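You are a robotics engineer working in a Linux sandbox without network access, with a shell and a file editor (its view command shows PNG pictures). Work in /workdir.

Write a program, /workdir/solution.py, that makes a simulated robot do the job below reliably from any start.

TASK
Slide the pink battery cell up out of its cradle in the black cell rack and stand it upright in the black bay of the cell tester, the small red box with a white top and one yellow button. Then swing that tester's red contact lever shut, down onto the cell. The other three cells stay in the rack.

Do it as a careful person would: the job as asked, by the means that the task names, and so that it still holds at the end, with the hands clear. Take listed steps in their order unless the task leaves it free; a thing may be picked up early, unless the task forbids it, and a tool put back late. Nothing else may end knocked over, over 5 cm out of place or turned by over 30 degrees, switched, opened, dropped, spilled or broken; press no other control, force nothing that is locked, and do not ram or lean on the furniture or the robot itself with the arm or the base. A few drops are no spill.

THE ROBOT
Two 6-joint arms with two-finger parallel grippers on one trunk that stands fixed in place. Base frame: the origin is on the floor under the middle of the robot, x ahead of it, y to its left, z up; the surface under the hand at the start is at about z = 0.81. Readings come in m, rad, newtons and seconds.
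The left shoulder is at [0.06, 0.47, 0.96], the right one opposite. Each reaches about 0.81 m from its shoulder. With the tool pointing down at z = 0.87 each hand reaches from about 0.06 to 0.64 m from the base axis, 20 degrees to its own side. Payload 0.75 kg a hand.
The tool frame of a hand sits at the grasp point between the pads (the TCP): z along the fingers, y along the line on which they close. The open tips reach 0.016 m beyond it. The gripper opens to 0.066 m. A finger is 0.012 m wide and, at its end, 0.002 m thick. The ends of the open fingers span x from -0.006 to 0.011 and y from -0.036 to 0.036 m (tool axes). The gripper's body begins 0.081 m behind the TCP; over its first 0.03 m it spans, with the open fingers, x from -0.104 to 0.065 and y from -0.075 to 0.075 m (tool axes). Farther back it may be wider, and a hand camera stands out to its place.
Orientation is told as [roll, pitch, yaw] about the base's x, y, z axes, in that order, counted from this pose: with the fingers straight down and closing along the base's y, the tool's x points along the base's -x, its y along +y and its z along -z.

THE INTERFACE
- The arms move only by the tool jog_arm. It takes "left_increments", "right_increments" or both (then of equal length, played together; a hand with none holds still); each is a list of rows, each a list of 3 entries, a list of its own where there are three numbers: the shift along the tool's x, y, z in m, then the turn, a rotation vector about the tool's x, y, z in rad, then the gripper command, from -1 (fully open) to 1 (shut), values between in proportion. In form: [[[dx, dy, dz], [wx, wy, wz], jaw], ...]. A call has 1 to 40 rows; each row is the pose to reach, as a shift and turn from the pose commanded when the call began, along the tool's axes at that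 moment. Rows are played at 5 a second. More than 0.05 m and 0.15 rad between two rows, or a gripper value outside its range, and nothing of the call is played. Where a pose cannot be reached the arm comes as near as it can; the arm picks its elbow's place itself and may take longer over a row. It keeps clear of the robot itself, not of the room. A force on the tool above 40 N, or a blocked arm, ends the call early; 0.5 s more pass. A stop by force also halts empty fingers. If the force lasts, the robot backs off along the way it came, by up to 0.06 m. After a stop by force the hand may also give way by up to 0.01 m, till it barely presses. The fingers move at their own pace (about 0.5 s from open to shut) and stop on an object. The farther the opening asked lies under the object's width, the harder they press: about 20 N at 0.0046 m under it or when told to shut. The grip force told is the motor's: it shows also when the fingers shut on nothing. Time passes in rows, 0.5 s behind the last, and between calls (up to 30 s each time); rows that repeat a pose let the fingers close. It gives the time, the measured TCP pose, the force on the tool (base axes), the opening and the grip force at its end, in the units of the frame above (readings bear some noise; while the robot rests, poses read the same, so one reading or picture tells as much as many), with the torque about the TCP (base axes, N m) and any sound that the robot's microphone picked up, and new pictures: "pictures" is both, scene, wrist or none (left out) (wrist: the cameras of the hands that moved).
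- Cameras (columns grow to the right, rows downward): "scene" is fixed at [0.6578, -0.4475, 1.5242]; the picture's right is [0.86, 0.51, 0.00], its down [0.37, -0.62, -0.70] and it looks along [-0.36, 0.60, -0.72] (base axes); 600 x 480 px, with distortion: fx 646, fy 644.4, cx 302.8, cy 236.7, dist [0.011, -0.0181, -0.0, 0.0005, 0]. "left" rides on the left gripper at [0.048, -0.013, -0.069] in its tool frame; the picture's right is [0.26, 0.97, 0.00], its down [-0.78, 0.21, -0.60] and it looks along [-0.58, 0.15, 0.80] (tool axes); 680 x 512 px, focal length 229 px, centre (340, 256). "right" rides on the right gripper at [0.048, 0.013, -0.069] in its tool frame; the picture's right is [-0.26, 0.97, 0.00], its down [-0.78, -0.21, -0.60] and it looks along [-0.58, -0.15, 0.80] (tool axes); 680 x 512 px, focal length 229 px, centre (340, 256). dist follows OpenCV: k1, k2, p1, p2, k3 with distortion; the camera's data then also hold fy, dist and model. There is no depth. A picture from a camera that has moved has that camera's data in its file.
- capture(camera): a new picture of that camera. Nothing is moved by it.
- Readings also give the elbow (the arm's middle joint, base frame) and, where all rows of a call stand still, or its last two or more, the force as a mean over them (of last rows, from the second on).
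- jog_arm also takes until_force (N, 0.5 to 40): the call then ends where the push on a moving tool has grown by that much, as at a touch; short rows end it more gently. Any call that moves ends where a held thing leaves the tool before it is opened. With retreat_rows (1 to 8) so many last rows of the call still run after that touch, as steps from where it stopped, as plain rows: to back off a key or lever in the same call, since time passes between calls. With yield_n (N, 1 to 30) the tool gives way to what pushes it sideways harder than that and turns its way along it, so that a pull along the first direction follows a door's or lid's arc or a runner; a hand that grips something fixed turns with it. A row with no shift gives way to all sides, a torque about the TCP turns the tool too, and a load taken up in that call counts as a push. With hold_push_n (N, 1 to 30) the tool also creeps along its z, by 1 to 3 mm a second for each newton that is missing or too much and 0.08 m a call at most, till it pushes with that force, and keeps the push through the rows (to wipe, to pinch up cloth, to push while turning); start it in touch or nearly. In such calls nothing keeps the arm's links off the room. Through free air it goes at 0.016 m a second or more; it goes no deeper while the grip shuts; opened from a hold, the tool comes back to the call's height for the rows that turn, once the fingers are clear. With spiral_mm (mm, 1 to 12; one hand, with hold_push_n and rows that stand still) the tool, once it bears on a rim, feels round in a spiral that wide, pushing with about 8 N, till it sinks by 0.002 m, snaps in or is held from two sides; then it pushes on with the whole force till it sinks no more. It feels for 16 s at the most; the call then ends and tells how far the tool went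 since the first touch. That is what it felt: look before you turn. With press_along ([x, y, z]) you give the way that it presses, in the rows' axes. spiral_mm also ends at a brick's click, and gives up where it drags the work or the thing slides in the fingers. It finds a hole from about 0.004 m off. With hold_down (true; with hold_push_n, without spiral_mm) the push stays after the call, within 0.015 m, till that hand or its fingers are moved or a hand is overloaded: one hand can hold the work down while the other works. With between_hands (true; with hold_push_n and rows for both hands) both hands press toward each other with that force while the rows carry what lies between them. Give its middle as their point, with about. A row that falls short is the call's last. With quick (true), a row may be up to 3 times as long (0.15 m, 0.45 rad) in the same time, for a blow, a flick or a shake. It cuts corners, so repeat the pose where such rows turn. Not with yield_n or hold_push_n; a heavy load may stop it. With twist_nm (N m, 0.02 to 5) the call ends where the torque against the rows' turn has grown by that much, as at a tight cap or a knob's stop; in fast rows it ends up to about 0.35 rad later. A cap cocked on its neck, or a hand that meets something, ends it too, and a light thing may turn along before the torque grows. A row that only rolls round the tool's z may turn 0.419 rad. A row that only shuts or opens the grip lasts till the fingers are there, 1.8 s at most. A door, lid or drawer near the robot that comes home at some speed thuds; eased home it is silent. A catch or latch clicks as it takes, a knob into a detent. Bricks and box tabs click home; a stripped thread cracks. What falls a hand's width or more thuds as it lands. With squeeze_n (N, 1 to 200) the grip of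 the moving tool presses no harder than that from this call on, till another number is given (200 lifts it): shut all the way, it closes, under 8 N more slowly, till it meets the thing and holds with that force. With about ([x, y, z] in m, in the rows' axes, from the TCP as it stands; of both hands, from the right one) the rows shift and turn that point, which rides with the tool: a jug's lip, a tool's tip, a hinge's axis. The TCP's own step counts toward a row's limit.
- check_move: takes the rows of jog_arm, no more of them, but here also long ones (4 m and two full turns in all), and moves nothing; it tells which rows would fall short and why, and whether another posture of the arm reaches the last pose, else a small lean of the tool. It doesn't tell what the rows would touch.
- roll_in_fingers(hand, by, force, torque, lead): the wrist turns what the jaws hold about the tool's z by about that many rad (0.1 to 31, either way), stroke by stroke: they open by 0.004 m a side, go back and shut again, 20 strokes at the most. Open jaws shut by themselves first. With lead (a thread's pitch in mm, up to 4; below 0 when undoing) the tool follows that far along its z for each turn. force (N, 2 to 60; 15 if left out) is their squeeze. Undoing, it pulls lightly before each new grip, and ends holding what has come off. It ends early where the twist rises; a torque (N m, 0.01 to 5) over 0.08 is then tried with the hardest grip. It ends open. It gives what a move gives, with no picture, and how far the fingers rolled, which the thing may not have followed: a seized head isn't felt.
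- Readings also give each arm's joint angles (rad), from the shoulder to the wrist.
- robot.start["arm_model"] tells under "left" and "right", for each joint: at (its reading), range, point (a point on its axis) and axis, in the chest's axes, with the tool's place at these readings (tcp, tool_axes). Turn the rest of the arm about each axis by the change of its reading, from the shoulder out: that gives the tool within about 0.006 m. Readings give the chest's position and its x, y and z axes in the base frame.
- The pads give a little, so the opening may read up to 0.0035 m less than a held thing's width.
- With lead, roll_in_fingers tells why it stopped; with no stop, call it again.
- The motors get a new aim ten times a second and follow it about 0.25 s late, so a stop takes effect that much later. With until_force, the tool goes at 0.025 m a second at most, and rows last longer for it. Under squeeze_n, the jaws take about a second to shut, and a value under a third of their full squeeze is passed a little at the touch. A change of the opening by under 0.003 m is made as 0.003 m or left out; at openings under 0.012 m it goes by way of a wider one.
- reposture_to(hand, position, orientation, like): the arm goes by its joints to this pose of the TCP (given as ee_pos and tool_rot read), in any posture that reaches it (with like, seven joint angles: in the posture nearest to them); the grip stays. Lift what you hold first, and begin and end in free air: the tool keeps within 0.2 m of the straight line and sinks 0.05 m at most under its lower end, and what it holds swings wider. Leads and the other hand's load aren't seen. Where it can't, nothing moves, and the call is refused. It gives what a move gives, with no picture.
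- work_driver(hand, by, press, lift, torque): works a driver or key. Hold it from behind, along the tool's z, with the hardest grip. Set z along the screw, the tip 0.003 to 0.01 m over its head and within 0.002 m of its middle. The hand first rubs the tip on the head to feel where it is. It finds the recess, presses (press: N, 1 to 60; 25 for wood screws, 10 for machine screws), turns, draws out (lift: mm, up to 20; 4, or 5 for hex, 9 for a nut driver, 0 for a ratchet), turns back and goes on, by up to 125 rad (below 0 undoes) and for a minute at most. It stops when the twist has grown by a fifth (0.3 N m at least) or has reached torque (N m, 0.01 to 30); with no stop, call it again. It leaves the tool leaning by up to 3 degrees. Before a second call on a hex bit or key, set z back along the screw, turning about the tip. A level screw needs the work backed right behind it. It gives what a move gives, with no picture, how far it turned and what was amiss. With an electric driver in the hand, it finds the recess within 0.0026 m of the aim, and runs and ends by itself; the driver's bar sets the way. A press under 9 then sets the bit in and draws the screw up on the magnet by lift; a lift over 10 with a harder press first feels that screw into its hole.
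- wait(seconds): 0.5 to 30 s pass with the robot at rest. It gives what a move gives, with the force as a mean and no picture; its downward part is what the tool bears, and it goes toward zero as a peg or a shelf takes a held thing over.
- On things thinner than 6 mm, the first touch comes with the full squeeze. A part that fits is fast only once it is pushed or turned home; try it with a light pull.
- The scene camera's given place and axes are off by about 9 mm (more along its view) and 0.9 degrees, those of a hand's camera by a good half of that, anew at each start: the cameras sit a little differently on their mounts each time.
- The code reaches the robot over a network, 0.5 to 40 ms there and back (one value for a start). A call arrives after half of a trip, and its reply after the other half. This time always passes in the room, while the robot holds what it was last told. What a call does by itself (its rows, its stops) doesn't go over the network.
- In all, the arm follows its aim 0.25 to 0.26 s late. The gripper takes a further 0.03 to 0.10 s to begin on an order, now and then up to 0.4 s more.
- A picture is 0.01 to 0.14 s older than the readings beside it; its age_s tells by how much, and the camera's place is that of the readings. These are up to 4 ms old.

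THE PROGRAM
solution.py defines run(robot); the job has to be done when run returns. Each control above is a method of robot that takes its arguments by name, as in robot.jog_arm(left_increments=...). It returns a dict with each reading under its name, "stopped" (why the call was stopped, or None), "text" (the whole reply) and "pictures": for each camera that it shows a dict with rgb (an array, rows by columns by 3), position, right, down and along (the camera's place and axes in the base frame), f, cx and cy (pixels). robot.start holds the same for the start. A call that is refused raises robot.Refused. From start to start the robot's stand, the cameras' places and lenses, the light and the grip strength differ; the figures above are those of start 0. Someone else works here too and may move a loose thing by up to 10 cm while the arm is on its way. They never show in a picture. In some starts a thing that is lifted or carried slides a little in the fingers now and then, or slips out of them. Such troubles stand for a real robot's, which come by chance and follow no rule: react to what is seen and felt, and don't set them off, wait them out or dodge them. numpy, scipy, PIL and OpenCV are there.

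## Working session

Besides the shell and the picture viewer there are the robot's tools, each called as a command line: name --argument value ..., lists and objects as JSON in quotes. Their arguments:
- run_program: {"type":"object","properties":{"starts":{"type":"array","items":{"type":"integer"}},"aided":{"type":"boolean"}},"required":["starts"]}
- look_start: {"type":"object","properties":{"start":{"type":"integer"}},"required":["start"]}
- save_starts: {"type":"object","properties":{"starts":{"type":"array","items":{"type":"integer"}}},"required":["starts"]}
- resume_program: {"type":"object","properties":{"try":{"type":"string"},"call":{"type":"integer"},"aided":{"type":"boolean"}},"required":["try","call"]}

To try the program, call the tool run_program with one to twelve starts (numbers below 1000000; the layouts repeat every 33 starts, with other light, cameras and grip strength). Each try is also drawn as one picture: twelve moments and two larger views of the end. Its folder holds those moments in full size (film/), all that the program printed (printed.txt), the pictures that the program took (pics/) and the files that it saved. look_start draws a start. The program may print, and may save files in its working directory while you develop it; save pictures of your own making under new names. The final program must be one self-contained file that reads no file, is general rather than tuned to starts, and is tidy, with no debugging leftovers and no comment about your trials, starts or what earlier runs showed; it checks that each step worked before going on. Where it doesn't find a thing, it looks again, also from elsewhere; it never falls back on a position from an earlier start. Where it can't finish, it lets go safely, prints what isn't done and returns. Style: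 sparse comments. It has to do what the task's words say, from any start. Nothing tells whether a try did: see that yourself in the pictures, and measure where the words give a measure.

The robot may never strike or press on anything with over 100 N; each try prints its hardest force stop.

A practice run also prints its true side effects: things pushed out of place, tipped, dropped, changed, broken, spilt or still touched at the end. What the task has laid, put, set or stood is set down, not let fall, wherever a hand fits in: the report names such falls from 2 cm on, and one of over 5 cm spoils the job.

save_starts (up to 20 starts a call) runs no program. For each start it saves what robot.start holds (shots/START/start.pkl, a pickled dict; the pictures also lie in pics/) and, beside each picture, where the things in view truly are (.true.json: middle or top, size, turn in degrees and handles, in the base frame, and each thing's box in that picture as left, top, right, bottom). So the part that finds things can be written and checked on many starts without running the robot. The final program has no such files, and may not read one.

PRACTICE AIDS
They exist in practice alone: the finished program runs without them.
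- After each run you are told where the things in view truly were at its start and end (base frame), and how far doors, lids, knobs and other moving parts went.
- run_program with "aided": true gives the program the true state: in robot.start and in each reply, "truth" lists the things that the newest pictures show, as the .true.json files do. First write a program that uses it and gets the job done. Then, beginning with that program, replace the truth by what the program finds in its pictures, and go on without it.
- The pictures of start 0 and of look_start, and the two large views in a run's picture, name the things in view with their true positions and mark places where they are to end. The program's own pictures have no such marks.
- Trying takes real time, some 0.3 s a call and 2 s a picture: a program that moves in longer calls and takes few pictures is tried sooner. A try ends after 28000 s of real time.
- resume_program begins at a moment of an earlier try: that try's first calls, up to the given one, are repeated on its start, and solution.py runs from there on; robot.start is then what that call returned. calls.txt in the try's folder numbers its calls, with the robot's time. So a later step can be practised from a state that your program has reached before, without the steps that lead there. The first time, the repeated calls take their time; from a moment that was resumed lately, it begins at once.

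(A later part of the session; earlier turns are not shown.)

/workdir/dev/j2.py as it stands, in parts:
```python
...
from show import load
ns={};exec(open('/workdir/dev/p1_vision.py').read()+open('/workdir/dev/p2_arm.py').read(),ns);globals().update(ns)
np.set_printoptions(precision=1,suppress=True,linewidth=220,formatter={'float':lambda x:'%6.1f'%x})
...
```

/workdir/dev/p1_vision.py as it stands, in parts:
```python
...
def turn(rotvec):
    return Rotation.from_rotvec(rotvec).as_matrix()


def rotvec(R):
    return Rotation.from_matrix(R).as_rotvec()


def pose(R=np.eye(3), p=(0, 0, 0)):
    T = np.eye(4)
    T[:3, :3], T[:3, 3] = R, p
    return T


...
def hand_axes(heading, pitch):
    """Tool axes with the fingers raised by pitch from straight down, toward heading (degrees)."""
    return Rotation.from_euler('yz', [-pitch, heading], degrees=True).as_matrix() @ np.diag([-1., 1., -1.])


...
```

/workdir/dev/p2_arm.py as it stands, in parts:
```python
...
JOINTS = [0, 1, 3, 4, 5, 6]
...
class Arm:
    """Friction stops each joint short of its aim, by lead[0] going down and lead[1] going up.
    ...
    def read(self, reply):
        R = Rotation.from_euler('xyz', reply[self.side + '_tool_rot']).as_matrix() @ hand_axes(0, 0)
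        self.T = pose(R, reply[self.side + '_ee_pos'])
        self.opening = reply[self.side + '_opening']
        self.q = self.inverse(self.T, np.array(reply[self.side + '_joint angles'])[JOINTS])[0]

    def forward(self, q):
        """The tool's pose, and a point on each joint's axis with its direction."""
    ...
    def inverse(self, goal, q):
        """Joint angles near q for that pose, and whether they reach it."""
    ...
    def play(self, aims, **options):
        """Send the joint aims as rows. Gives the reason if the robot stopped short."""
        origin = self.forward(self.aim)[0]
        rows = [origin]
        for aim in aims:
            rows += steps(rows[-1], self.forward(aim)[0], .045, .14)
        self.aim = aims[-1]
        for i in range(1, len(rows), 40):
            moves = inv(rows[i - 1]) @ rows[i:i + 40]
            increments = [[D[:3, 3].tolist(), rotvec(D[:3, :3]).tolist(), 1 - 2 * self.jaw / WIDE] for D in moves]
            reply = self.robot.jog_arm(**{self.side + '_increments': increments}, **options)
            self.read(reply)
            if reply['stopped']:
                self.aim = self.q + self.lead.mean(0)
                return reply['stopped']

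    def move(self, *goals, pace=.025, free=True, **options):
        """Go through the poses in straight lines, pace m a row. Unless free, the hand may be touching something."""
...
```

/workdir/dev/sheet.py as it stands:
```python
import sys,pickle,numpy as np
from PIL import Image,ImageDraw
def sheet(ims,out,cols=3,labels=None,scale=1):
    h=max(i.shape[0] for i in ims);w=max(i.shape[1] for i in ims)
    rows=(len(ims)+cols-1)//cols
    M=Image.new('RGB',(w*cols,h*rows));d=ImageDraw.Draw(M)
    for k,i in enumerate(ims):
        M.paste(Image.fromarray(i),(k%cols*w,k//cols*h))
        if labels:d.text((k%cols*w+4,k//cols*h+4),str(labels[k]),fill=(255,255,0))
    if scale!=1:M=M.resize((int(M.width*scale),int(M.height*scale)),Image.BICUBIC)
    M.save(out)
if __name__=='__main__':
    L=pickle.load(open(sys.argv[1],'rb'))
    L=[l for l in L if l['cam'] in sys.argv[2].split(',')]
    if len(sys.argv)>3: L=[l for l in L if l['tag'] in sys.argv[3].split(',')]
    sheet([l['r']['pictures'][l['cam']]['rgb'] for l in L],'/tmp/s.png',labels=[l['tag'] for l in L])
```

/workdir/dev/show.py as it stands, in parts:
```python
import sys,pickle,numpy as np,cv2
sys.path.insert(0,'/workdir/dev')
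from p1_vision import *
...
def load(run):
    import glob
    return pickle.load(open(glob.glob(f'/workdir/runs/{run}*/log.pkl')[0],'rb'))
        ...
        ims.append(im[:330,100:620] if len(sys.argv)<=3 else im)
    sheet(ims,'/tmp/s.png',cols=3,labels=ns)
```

run_program --starts '[1]' --aided true

```text
start 1: the program ran to its end; ended at 114 s after 141 calls; force stops 0; side effects: none; picture: runs/006_start1/film.png
truly, at the start (base frame, m): battery cell middle [0.522, 0.18, 0.849], turned -90.0 degrees; cell tester bay top [0.535, 0.028, 0.841], turned -90.0 degrees; cell tester bay contact lever middle [0.535, 0.059, 0.93], turned to 95.0 degrees (shut 0.0, open 95.0); battery cell middle [0.522, 0.134, 0.849], turned -90.0 degrees; battery cell middle [0.522, 0.226, 0.849], turned -90.0 degrees; cell rack middle [0.55, 0.18, 0.823], turned -90.0 degrees; battery cell middle [0.578, 0.226, 0.849], turned -90.0 degrees; cell tester test button middle [0.54, -0.032, 0.843], slid to -0.0 (shut 0.0, open 0.003); cell tester middle [0.57, 0.0, 0.862], turned -90.0 degrees; clamp meter second range knob middle [0.525, -0.265, 0.854], turned to 0.0 degrees (shut 0.0, open 150.0); clamp meter middle [0.526, -0.267, 0.827], turned -168.0 degrees; second power console voltage knob middle [0.691, 0.32, 0.925], turned to -0.0 degrees (shut 0.0, open 228.0); second desk left drawer middle [0.482, 0.36, 0.691], slid to 0.0 (shut 0.0, open 0.32); second clamp meter jaw trigger middle [0.56, -0.311, 0.827], turned to -0.0 degrees (shut 0.0, open 28.0)
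truly, at the end (base frame, m): battery cell middle [0.522, 0.18, 0.849], turned -90.0 degrees; cell tester bay top [0.535, 0.028, 0.841], turned -90.0 degrees; cell tester bay contact lever middle [0.535, 0.059, 0.93], turned to 95.0 degrees (shut 0.0, open 95.0); cell tester test button middle [0.54, -0.032, 0.843], slid to -0.0 (shut 0.0, open 0.003); cell tester middle [0.57, 0.0, 0.862], turned -90.0 degrees; battery cell middle [0.522, 0.134, 0.849], turned -90.0 degrees; cell rack middle [0.55, 0.18, 0.823], turned -90.0 degrees; battery cell middle [0.522, 0.226, 0.849], turned -90.0 degrees; battery cell middle [0.578, 0.226, 0.849], turned -90.0 degrees; second power console direct current switch middle [0.695, -0.19, 0.91], turned to -7.0 degrees (shut -7.0, open 7.0); clamp meter middle [0.526, -0.267, 0.827], turned -168.0 degrees; clamp meter second range knob middle [0.525, -0.265, 0.854], turned to 0.0 degrees (shut 0.0, open 150.0); second power console direct voltage knob middle [0.691, -0.29, 0.93], turned to 0.0 degrees (shut 0.0, open 240.0); second clamp meter jaw trigger middle [0.56, -0.311, 0.827], turned to -0.0 degrees (shut 0.0, open 28.0); second power console voltage knob middle [0.691, 0.32, 0.925], turned to -0.0 degrees (shut 0.0, open 228.0); second desk right drawer middle [0.482, -0.24, 0.691], slid to 0.0 (shut 0.0, open 0.32)
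truly, parts that move: cell tester bay contact lever turns from 0 (shut) to 95 (open) degrees: 95 at the start, 95 to 95 on the way, 95 at the end; cell tester test button slides from 0 (shut) to 3 (open) mm: -0 at the start, -0 to -0 on the way, -0 at the end; clamp meter second range knob turns from 0 (shut) to 150 (open) degrees: 0 at the start, 0 to 0 on the way, 0 at the end; second power console voltage knob turns from 0 (shut) to 228 (open) degrees: -0 at the start, -0 to -0 on the way, -0 at the end; second desk left drawer slides from 0 (shut) to 320 (open) mm: 0 at the start, 0 to 0 on the way, 0 at the end; second clamp meter jaw trigger turns from 0 (shut) to 28 (open) degrees: -0 at the start, -0 to -0 on the way, -0 at the end; second power console direct current switch turns from -7 (shut) to 7 (open) degrees: -7 at the start, -7 to -7 on the way, -7 at the end; second power console direct voltage knob turns from 0 (shut) to 240 (open) degrees: 0 at the start, 0 to 0 on the way, 0 at the end
```

```bash
cd /workdir && cat > dev/j3.py <<'E'
import sys;sys.path.insert(0,'/workdir');sys.path.insert(0,'/workdir/dev')
import numpy as np,pickle
from show import load
import matplotlib;matplotlib.use('Agg');import matplotlib.pyplot as plt
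ns={};exec(open('/workdir/dev/p1_vision.py').read()+open('/workdir/dev/p2_arm.py').read(),ns);globals().update(ns)
L=load(sys.argv[1]);side=sys.argv[2]
class R:pass
r=R();r.start=L['calls'][0][2]
a=Arm(r,side);C=a.T.copy();A=[];Q=[];Tq=[];N=[]
for i,(name,kw,rep) in enumerate(L['calls']):
    if name in('jog_arm','wait'):
        if side+'_increments' in kw:
            rows=kw[side+'_increments'];C=C@pose(turn(rows[-1][1]),rows[-1][0])
        a.read(rep);A.append(a.inverse(C,a.q)[0]);Q.append(np.array(rep[side+'_joint angles'])[JOINTS]);N.append(i)
        T,p,ax=a.forward(a.q);J=np.c_[np.cross(ax,T[:3,3]-p),ax].T
        Tq.append(J.T@np.r_[rep[side+'_force'],rep[side+'_torque']])
A,Q,Tq=map(np.array,(A,Q,Tq))
f,ax=plt.subplots(6,1,figsize=(15,12))
for j in range(6):
    ax[j].plot(N,(A[:,j]-Q[0,j])*1e3,'b.-');ax[j].plot(N,(Q[:,j]-Q[0,j])*1e3,'r.-');ax[j].grid();t=ax[j].twinx();t.plot(N,Tq[:,j],'g',lw=.7)
plt.tight_layout();plt.savefig('/tmp/s.png',dpi=90)
E
python3 dev/j3.py 006_start1 left
```

```text
Traceback (most recent call last):
  File "/workdir/dev/j3.py", line 4, in <module>
    import matplotlib;matplotlib.use('Agg');import matplotlib.pyplot as plt
    ^^^^^^^^^^^^^^^^^
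ModuleNotFoundError: No module named 'matplotlib'
```

View /tmp/s.png

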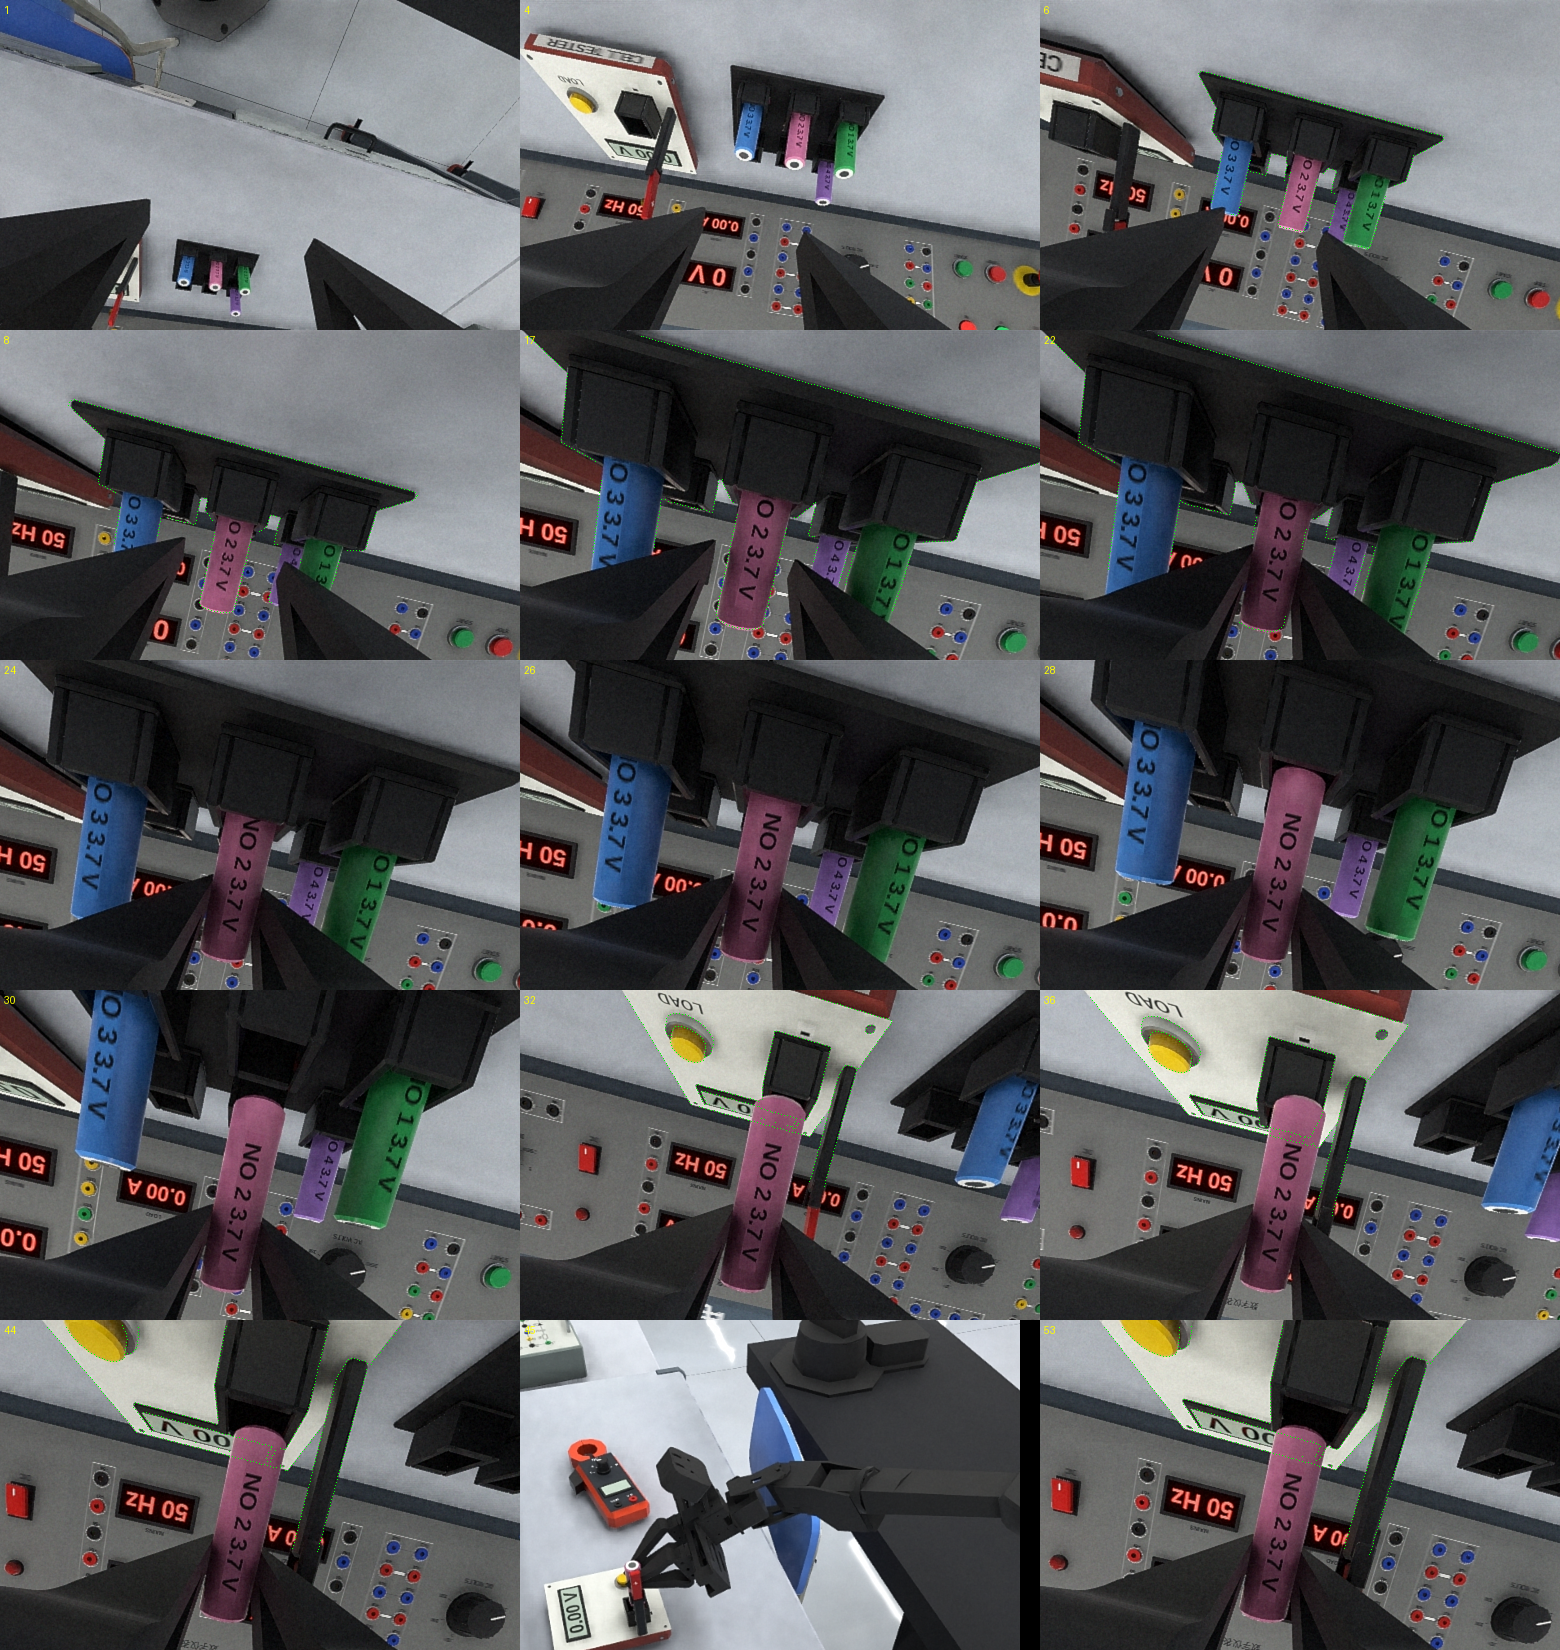

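```bash
cd /workdir && python3 - <<'E'
s=open('dev/j3.py').read()
s=s.replace("import matplotlib;matplotlib.use('Agg');import matplotlib.pyplot as plt\n","")
s=s[:s.index("f,ax=plt")]+'''
W,H=1300,150;im=np.full((6*H,W,3),255,np.uint8);xs=np.linspace(40,W-10,len(N))
for j in range(6):
    a_,q_=(A[:,j]-Q[0,j])*1e3,(Q[:,j]-Q[0,j])*1e3;lo,hi=min(a_.min(),q_.min())-2,max(a_.max(),q_.max())+2
    for y,c,l,h in((Tq[:,j],(120,220,120),Tq[:,j].min(),Tq[:,j].max()),(a_,(255,0,0),lo,hi),(q_,(0,0,255),lo,hi)):
        cv2.polylines(im,[np.int32(np.c_[xs,(j+1)*H-5-(y-l)/(h-l)*(H-10)])],False,c,1,cv2.LINE_AA)
    cv2.putText(im,'%d: %.0f..%.0f  tq %.2f..%.2f'%(j,lo,hi,Tq[:,j].min(),Tq[:,j].max()),(2,j*H+14),0,.45,(0,0,0));cv2.line(im,(0,j*H),(W,j*H),(0,0,0))
cv2.imwrite('/tmp/s.png',im)
'''
open('dev/j3.py','w').write(s)
E
python3 dev/j3.py 006_start1 left && echo ok
```

```text
ok
```

View /tmp/s.png

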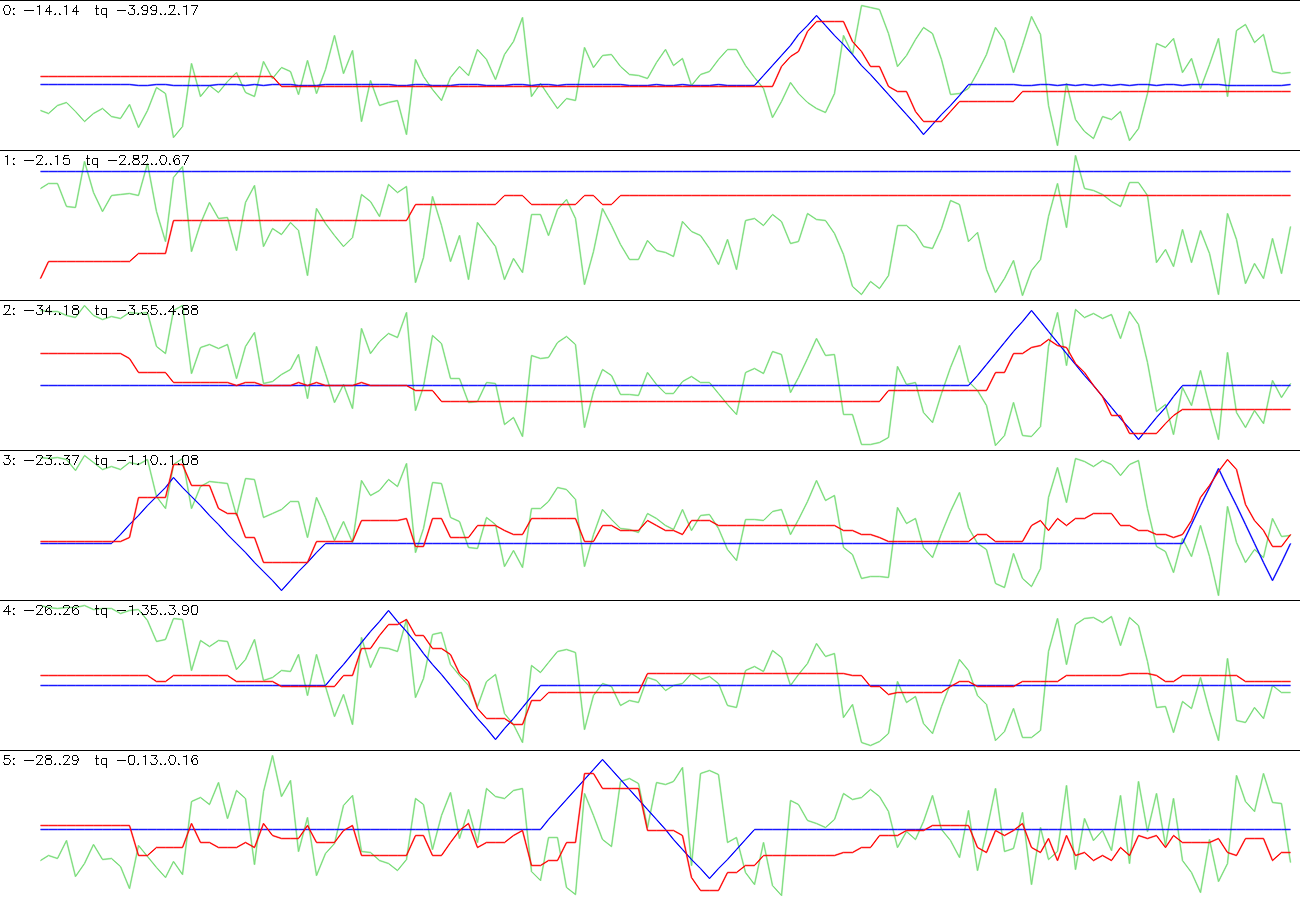

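```bash
cd /workdir && cat > dev/j4.py <<'E'
import sys;sys.path.insert(0,'/workdir');sys.path.insert(0,'/workdir/dev')
import numpy as np,pickle
from show import load
ns={};exec(open('/workdir/dev/p1_vision.py').read()+open('/workdir/dev/p2_arm.py').read(),ns);globals().update(ns)
np.set_printoptions(precision=1,suppress=True,linewidth=220,formatter={'float':lambda x:'%5.1f'%x})
L=load(sys.argv[1]);side=sys.argv[2]
class R:pass
r=R();r.start=L['calls'][0][2]
a=Arm(r,side);C=a.T.copy();C0=None
for i,(name,kw,rep) in enumerate(L['calls']):
    if name in('jog_arm','wait'):
        if side+'_increments' in kw:
            rows=kw[side+'_increments'];C=C@pose(turn(rows[-1][1]),rows[-1][0])
        a.read(rep)
        if C0 is None:C0=C;T0=a.T;q0=np.array(rep[side+'_joint angles'])[JOINTS]
        if int(sys.argv[3])<=i<=int(sys.argv[4]):
          print('%3d'%i,'cmd',(C[:3,3]-C0[:3,3])*1e3,rotvec(C[:3,:3]@C0[:3,:3].T)*1e3,'got',(a.T[:3,3]-T0[:3,3])*1e3,rotvec(a.T[:3,:3]@T0[:3,:3].T)*1e3,np.int32(np.round((np.array(rep[side+'_joint angles'])[JOINTS]-q0)*1e3)),rep[side+'_force'][1],rep[side+'_torque'])
E
python3 dev/j4.py 006_start1 left 1 20;python3 dev/j4.py 006_start1 left 56 82
```

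```text
  1 cmd [  0.0   0.0   0.0] [  0.0   0.0   0.0] got [  0.0   0.0   0.0] [  0.0   0.0   0.0] [0 0 0 0 0 0] 18.7 [0.26, -0.14, 0.37]
  2 cmd [  0.0   0.0   0.0] [  0.0   0.0   0.0] got [  0.0  -0.1   0.0] [  0.0   0.0   0.0] [0 2 0 0 0 0] 18.2 [0.25, -0.11, 0.37]
  3 cmd [  0.0   0.0   0.0] [  0.0   0.0   0.0] got [  0.0  -0.1   0.1] [  0.0   0.0   0.0] [0 2 0 0 0 0] 17.8 [0.27, -0.14, 0.4]
  4 cmd [  0.0   0.0   0.0] [  0.0   0.0   0.0] got [  0.1  -0.1   0.1] [  0.0   0.0   0.0] [0 2 0 0 0 0] 18.3 [0.22, -0.11, 0.38]
  5 cmd [  0.0   0.0   0.0] [  0.0   0.0   0.0] got [  0.1  -0.1   0.1] [  0.0   0.0   0.0] [0 2 0 0 0 0] 18.2 [0.28, -0.15, 0.34]
  6 cmd [  0.0  -0.0   0.0] [  0.0   0.0   0.0] got [  0.1  -0.1   0.1] [  0.0   0.0   0.0] [0 2 0 0 0 0] 18.6 [0.26, -0.15, 0.36]
  7 cmd [  0.0  -0.0   0.0] [  0.0   0.0   0.0] got [  0.1  -0.1   0.1] [  0.0   0.0   0.0] [0 2 0 0 0 0] 18.0 [0.21, -0.14, 0.35]
  8 cmd [  0.0  -0.0   0.0] [  0.0   0.0   0.0] got [  0.1  -0.1   0.1] [  0.0   0.0   0.0] [0 2 0 0 0 0] 18.0 [0.25, -0.16, 0.36]
  9 cmd [  0.0  -0.0   0.0] [  0.0   0.0   0.0] got [  0.1  -0.1   0.1] [  0.0   0.0   0.0] [0 2 0 0 0 0] 17.9 [0.26, -0.13, 0.38]
 10 cmd [ -0.3   0.0  -0.5] [ -2.0   3.2   1.3] got [  0.1  -0.1  -0.3] [  1.1   0.9  -0.2] [0 2 0 0 0 0] 17.6 [0.21, -0.11, 0.25]
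 11 cmd [ -0.6   0.1  -1.1] [ -4.0   6.4   2.7] got [  0.1  -0.4  -1.0] [ -0.6   3.1   0.2] [ 0  2 -2  2  0  0] 18.5 [0.23, -0.13, 0.19]
 12 cmd [ -0.9   0.1  -1.6] [ -6.1   9.5   4.0] got [ -0.6  -1.2  -1.6] [ -3.6  12.4   2.2] [  0   3  -7  19   0 -12] 19.4 [0.06, -0.08, 0.06]
 13 cmd [ -1.1   0.2  -2.1] [ -8.1  12.7   5.4] got [ -0.6  -1.2  -1.6] [ -3.4  14.4   2.2] [  0   3  -7  19   0 -12] 17.1 [0.11, -0.08, 0.1]
 14 cmd [ -1.4   0.2  -2.6] [-10.1  15.9   6.7] got [ -0.7  -1.4  -1.6] [ -8.5  12.9   2.5] [ 0  3 -7 19 -2 -9] 11.1 [0.29, -0.09, 0.38]
 15 cmd [ -1.7   0.2  -3.1] [-12.1  19.1   8.1] got [ -0.7  -1.5  -1.6] [ -8.5  12.9   2.5] [ 0  3 -7 19 -2 -9] 11.4 [0.31, -0.09, 0.37]
 16 cmd [ -2.0   0.3  -3.7] [-14.1  22.3   9.4] got [ -1.0  -1.5  -4.1] [-14.0  25.3   8.2] [  0   7 -11  33   0  -9] 20.3 [-0.18, -0.05, -0.43]
 17 cmd [ -1.7   0.2  -3.1] [-12.1  19.1   8.1] got [ -1.0  -1.5  -4.1] [-14.0  25.3   8.2] [  0   7 -11  33   0  -9] 20.4 [-0.17, -0.1, -0.46]
 18 cmd [ -1.4   0.2  -2.6] [-10.1  15.9   6.7] got [ -0.4  -1.5  -2.9] [-18.5  16.6   9.1] [  0   7 -11  24   0   1] 6.8 [0.04, 0.07, 0.19]
 19 cmd [ -1.1   0.2  -2.1] [ -8.1  12.7   5.4] got [ -0.4  -1.5  -3.2] [-11.2  16.1   5.2] [  0   7 -11  24   0  -7] 11.9 [0.12, 0.06, 0.35]
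 20 cmd [ -0.9   0.1  -1.6] [ -6.1   9.5   4.0] got [ -0.4  -1.5  -3.2] [-10.2  16.0   7.0] [  0   7 -11  24   0  -7] 11.1 [0.1, 0.03, 0.29]
 56 cmd [ -0.1  -0.8  -0.0] [ -1.9   0.3  -3.5] got [  2.0  -3.7  -0.3] [ -3.3   5.4  -9.0] [ -2   9 -18  10  -9 -16] 10.8 [-0.13, -0.08, -0.39]
 57 cmd [ -0.0  -0.0  -0.0] [ -0.0   0.0   0.0] got [  2.0  -3.6  -0.3] [ -3.3   5.4  -9.0] [ -2   9 -18  10  -9 -16] 9.8 [-0.14, -0.07, -0.45]
 58 cmd [ -0.0   0.0  -0.0] [ -3.5   0.3   1.9] got [  1.7  -2.9  -0.6] [ -3.8   5.4  -5.9] [ -2   9 -18  10  -6 -14] 11.5 [-0.19, 0.08, -0.38]
 59 cmd [ -0.0   0.0  -0.0] [ -7.0   0.6   3.8] got [  1.7  -2.9  -0.6] [ -3.3   5.4  -3.0] [ -2   9 -18  10  -6 -14] 13.8 [-0.21, 0.05, -0.41]
 60 cmd [ -0.0   0.0  -0.0] [-10.5   0.9   5.7] got [  1.7  -2.9  -0.7] [-10.0   6.0  -1.3] [ -2   9 -18  10  -6  -7] 14.2 [-0.11, -0.11, -0.42]
 61 cmd [ -0.0   0.0  -0.0] [-14.0   1.2   7.7] got [  1.7  -2.9  -0.7] [-10.0   6.0  -1.3] [ -2   9 -18  10  -6  -7] 13.6 [-0.1, -0.08, -0.44]
 62 cmd [ -0.0   0.0  -0.0] [-17.5   1.5   9.6] got [  2.6  -3.0   0.8] [-27.3  -2.0   9.9] [ -2  10 -18   0  -6  21] -3.4 [-0.15, 0.1, -0.12]
 63 cmd [ -0.0   0.0  -0.0] [-21.0   1.8  11.5] got [  2.6  -3.0   0.8] [-27.3  -2.0   9.9] [ -2  10 -18   0  -6  21] 3.6 [-0.12, 0.0, -0.15]
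 64 cmd [ -0.0   0.0  -0.0] [-24.5   2.1  13.4] got [  2.0  -3.2   0.1] [-26.6   3.1   6.8] [ -2   9 -18   7  -6  15] 5.3 [0.0, -0.06, -0.02]
 65 cmd [ -0.0   0.0  -0.0] [-21.0   1.8  11.5] got [  2.0  -3.2   0.1] [-26.6   3.1   6.8] [ -2   9 -18   7  -6  15] 5.0 [-0.01, -0.12, -0.06]
 66 cmd [ -0.0   0.0  -0.0] [-17.5   1.5   9.6] got [  2.1  -3.2   0.5] [-25.8   1.0   7.5] [ -2  10 -18   5  -6  15] 2.8 [-0.29, 0.12, -0.33]
 67 cmd [ -0.0   0.0  -0.0] [-14.0   1.2   7.7] got [  2.2  -3.2   0.5] [-24.8   1.9   7.3] [ -2  10 -18   5  -6  15] 3.9 [-0.3, 0.16, -0.34]
 68 cmd [ -0.0   0.0  -0.0] [-10.5   0.9   5.7] got [  2.2  -3.2   0.5] [-24.8   1.9   7.3] [ -2  10 -18   5  -6  15] 3.7 [-0.31, 0.15, -0.38]
 69 cmd [ -0.0   0.0  -0.0] [ -7.0   0.6   3.8] got [  2.2  -1.7  -0.2] [ -8.8   3.8   6.3] [ -2  10 -18   9   1  -2] 7.5 [-0.12, 0.08, -0.21]
 70 cmd [ -0.0   0.0  -0.0] [ -3.5   0.3   1.9] got [  2.3  -1.7   0.0] [ -8.9   1.9   4.3] [ -2  10 -18   7   1  -2] 4.1 [0.07, 0.09, 0.33]
 71 cmd [ -0.0  -0.0  -0.0] [ -0.0   0.0   0.0] got [  2.4  -1.7   0.1] [ -7.6   0.7   5.9] [ -2  10 -18   5   1  -2] 1.8 [0.1, 0.08, 0.38]
 72 cmd [  0.0  -0.0   0.0] [  3.5  -0.3  -1.9] got [  2.4  -1.7   0.1] [ -7.6   0.7   5.9] [ -2  10 -18   5   1  -2] 2.5 [0.12, 0.09, 0.43]
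 73 cmd [  0.0  -0.0   0.0] [  7.0  -0.6  -3.8] got [  2.6  -1.6   0.1] [ -4.0  -1.6   4.0] [ -2  10 -18   3   1  -4] 3.0 [0.09, 0.12, 0.43]
 74 cmd [  0.0  -0.0   0.0] [ 10.5  -0.9  -5.7] got [  2.1  -1.6  -0.5] [  8.0   2.1  -3.0] [ -2  10 -18   9   1 -21] 5.9 [0.15, -0.09, 0.14]
 75 cmd [  0.0  -0.0   0.0] [ 14.0  -1.2  -7.7] got [  2.1  -1.6  -0.4] [ 12.7   1.5  -6.2] [ -2  10 -18   9   1 -26] 4.3 [0.05, 0.11, 0.33]
 76 cmd [  0.0  -0.0   0.0] [ 17.5  -1.5  -9.6] got [  2.1  -1.6  -0.4] [ 12.7   1.5  -6.2] [ -2  10 -18   9   1 -26] 4.9 [0.05, 0.12, 0.34]
 77 cmd [  0.0  -0.0   0.0] [ 14.0  -1.2  -7.7] got [  2.3  -1.6  -0.2] [ 14.4  -0.7  -6.6] [ -2  10 -18   7   1 -26] 2.7 [0.12, 0.07, 0.46]
 78 cmd [  0.0  -0.0   0.0] [ 10.5  -0.9  -5.7] got [  2.3  -1.6  -0.2] [  7.8   1.1  -2.9] [ -2  10 -18   7   1 -19] -1.6 [0.22, -0.02, 0.36]
 79 cmd [  0.0  -0.0   0.0] [  7.0  -0.6  -3.8] got [  2.3  -1.6  -0.2] [  7.8   1.1  -2.9] [ -2  10 -18   7   1 -19] -2.0 [0.22, -0.01, 0.38]
 80 cmd [  0.0  -0.0   0.0] [  3.5  -0.3  -1.9] got [  2.3  -1.6  -0.2] [  4.4   0.5  -0.1] [ -2  10 -18   7   1 -16] 5.1 [0.31, -0.06, 0.4]
 81 cmd [ -0.0  -0.0  -0.0] [ -0.0   0.0  -0.0] got [  2.3  -1.6  -0.2] [  3.4   0.6  -2.9] [ -2  10 -18   7   1 -16] 6.4 [0.29, -0.05, 0.31]
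 82 cmd [ -0.9  -0.9   0.0] [  0.0  -0.0  -2.0] got [  2.2  -1.6  -0.2] [  2.0   0.8   0.5] [ -2  10 -18   7   1 -12] 6.2 [0.13, 0.02, 0.19]
```

```bash
cd /workdir && cat > dev/e4.py <<'E'


def run(robot):
    a = Arm(robot, 'left')
    a.jaw = .02
    goal = pose(hand_axes(-5, 62), [.51, .02, .97])
    a.move(pose(hand_axes(-5, 62), [.47, .05, 1.0]), goal)
    def jog(d, w=(0, 0, 0), n=1):
        a.read(robot.jog_arm(left_increments=[[[float(x) for x in a.T[:3, :3].T @ d], [float(x) for x in w], .4]] * n))
    for ax in (np.array([0, -1., 0]), np.array([0, 0, -1.])):
        jog(ax * .02)
        for k in range(24):
            jog(ax * .00025)
    for k in range(30):
        jog(np.zeros(3), (0, 0, .002))
    for k in range(30):
        jog(np.zeros(3), (0, .002, 0))
    for k in range(12):
        jog(np.zeros(3), (0, 0, 0), n=1 + k % 4)
E
cat dev/p1_vision.py dev/p2_arm.py dev/e4.py dev/log.py > solution.py
```

```text
(no output)
```

run_program --starts '[1]' --aided true

```text
start 1: the program ran to its end; ended at 98 s after 123 calls; force stops 0; side effects: none; picture: runs/007_start1/film.png
truly, at the start (base frame, m): battery cell middle [0.522, 0.18, 0.849], turned -90.0 degrees; cell tester bay top [0.535, 0.028, 0.841], turned -90.0 degrees; cell tester bay contact lever middle [0.535, 0.059, 0.93], turned to 95.0 degrees (shut 0.0, open 95.0); battery cell middle [0.522, 0.134, 0.849], turned -90.0 degrees; battery cell middle [0.522, 0.226, 0.849], turned -90.0 degrees; cell rack middle [0.55, 0.18, 0.823], turned -90.0 degrees; battery cell middle [0.578, 0.226, 0.849], turned -90.0 degrees; cell tester test button middle [0.54, -0.032, 0.843], slid to -0.0 (shut 0.0, open 0.003); cell tester middle [0.57, 0.0, 0.862],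 turned -90.0 degrees; clamp meter second range knob middle [0.525, -0.265, 0.854], turned to 0.0 degrees (shut 0.0, open 150.0); clamp meter middle [0.526, -0.267, 0.827], turned -168.0 degrees; second power console voltage knob middle [0.691, 0.32, 0.925], turned to -0.0 degrees (shut 0.0, open 228.0); second desk left drawer middle [0.482, 0.36, 0.691], slid to 0.0 (shut 0.0, open 0.32); second clamp meter jaw trigger middle [0.56, -0.311, 0.827], turned to -0.0 degrees (shut 0.0, open 28.0)
truly, at the end (base frame, m): battery cell middle [0.522, 0.18, 0.849], turned -90.0 degrees; cell tester bay top [0.535, 0.028, 0.841], turned -90.0 degrees; cell tester bay contact lever middle [0.535, 0.059, 0.93], turned to 95.0 degrees (shut 0.0, open 95.0); cell tester test button middle [0.54, -0.032, 0.843], slid to -0.0 (shut 0.0, open 0.003); cell tester middle [0.57, 0.0, 0.862], turned -90.0 degrees; battery cell middle [0.522, 0.134, 0.849], turned -90.0 degrees; cell rack middle [0.55, 0.18, 0.823], turned -90.0 degrees; clamp meter middle [0.526, -0.267, 0.827], turned -168.0 degrees; second power console direct current switch middle [0.695, -0.19, 0.91], turned to -7.0 degrees (shut -7.0, open 7.0); clamp meter second range knob middle [0.525, -0.265, 0.854], turned to 0.0 degrees (shut 0.0, open 150.0); battery cell middle [0.522, 0.226, 0.849], turned -90.0 degrees; battery cell middle [0.578, 0.226, 0.849], turned -90.0 degrees; second clamp meter jaw trigger middle [0.56, -0.311, 0.827], turned to -0.0 degrees (shut 0.0, open 28.0); second power console direct voltage knob middle [0.691, -0.29, 0.93], turned to 0.0 degrees (shut 0.0, open 240.0); second desk right drawer middle [0.482, -0.24, 0.691], slid to 0.0 (shut 0.0, open 0.32); second power console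 voltage knob middle [0.691, 0.32, 0.925], turned to -0.0 degrees (shut 0.0, open 228.0)
truly, parts that move: cell tester bay contact lever turns from 0 (shut) to 95 (open) degrees: 95 at the start, 95 to 95 on the way, 95 at the end; cell tester test button slides from 0 (shut) to 3 (open) mm: -0 at the start, -0 to -0 on the way, -0 at the end; clamp meter second range knob turns from 0 (shut) to 150 (open) degrees: 0 at the start, 0 to 0 on the way, 0 at the end; second power console voltage knob turns from 0 (shut) to 228 (open) degrees: -0 at the start, -0 to -0 on the way, -0 at the end; second desk left drawer slides from 0 (shut) to 320 (open) mm: 0 at the start, 0 to 0 on the way, 0 at the end; second clamp meter jaw trigger turns from 0 (shut) to 28 (open) degrees: -0 at the start, -0 to -0 on the way, -0 at the end; second power console direct current switch turns from -7 (shut) to 7 (open) degrees: -7 at the start, -7 to -7 on the way, -7 at the end; second power console direct voltage knob turns from 0 (shut) to 240 (open) degrees: 0 at the start, 0 to 0 on the way, 0 at the end
```

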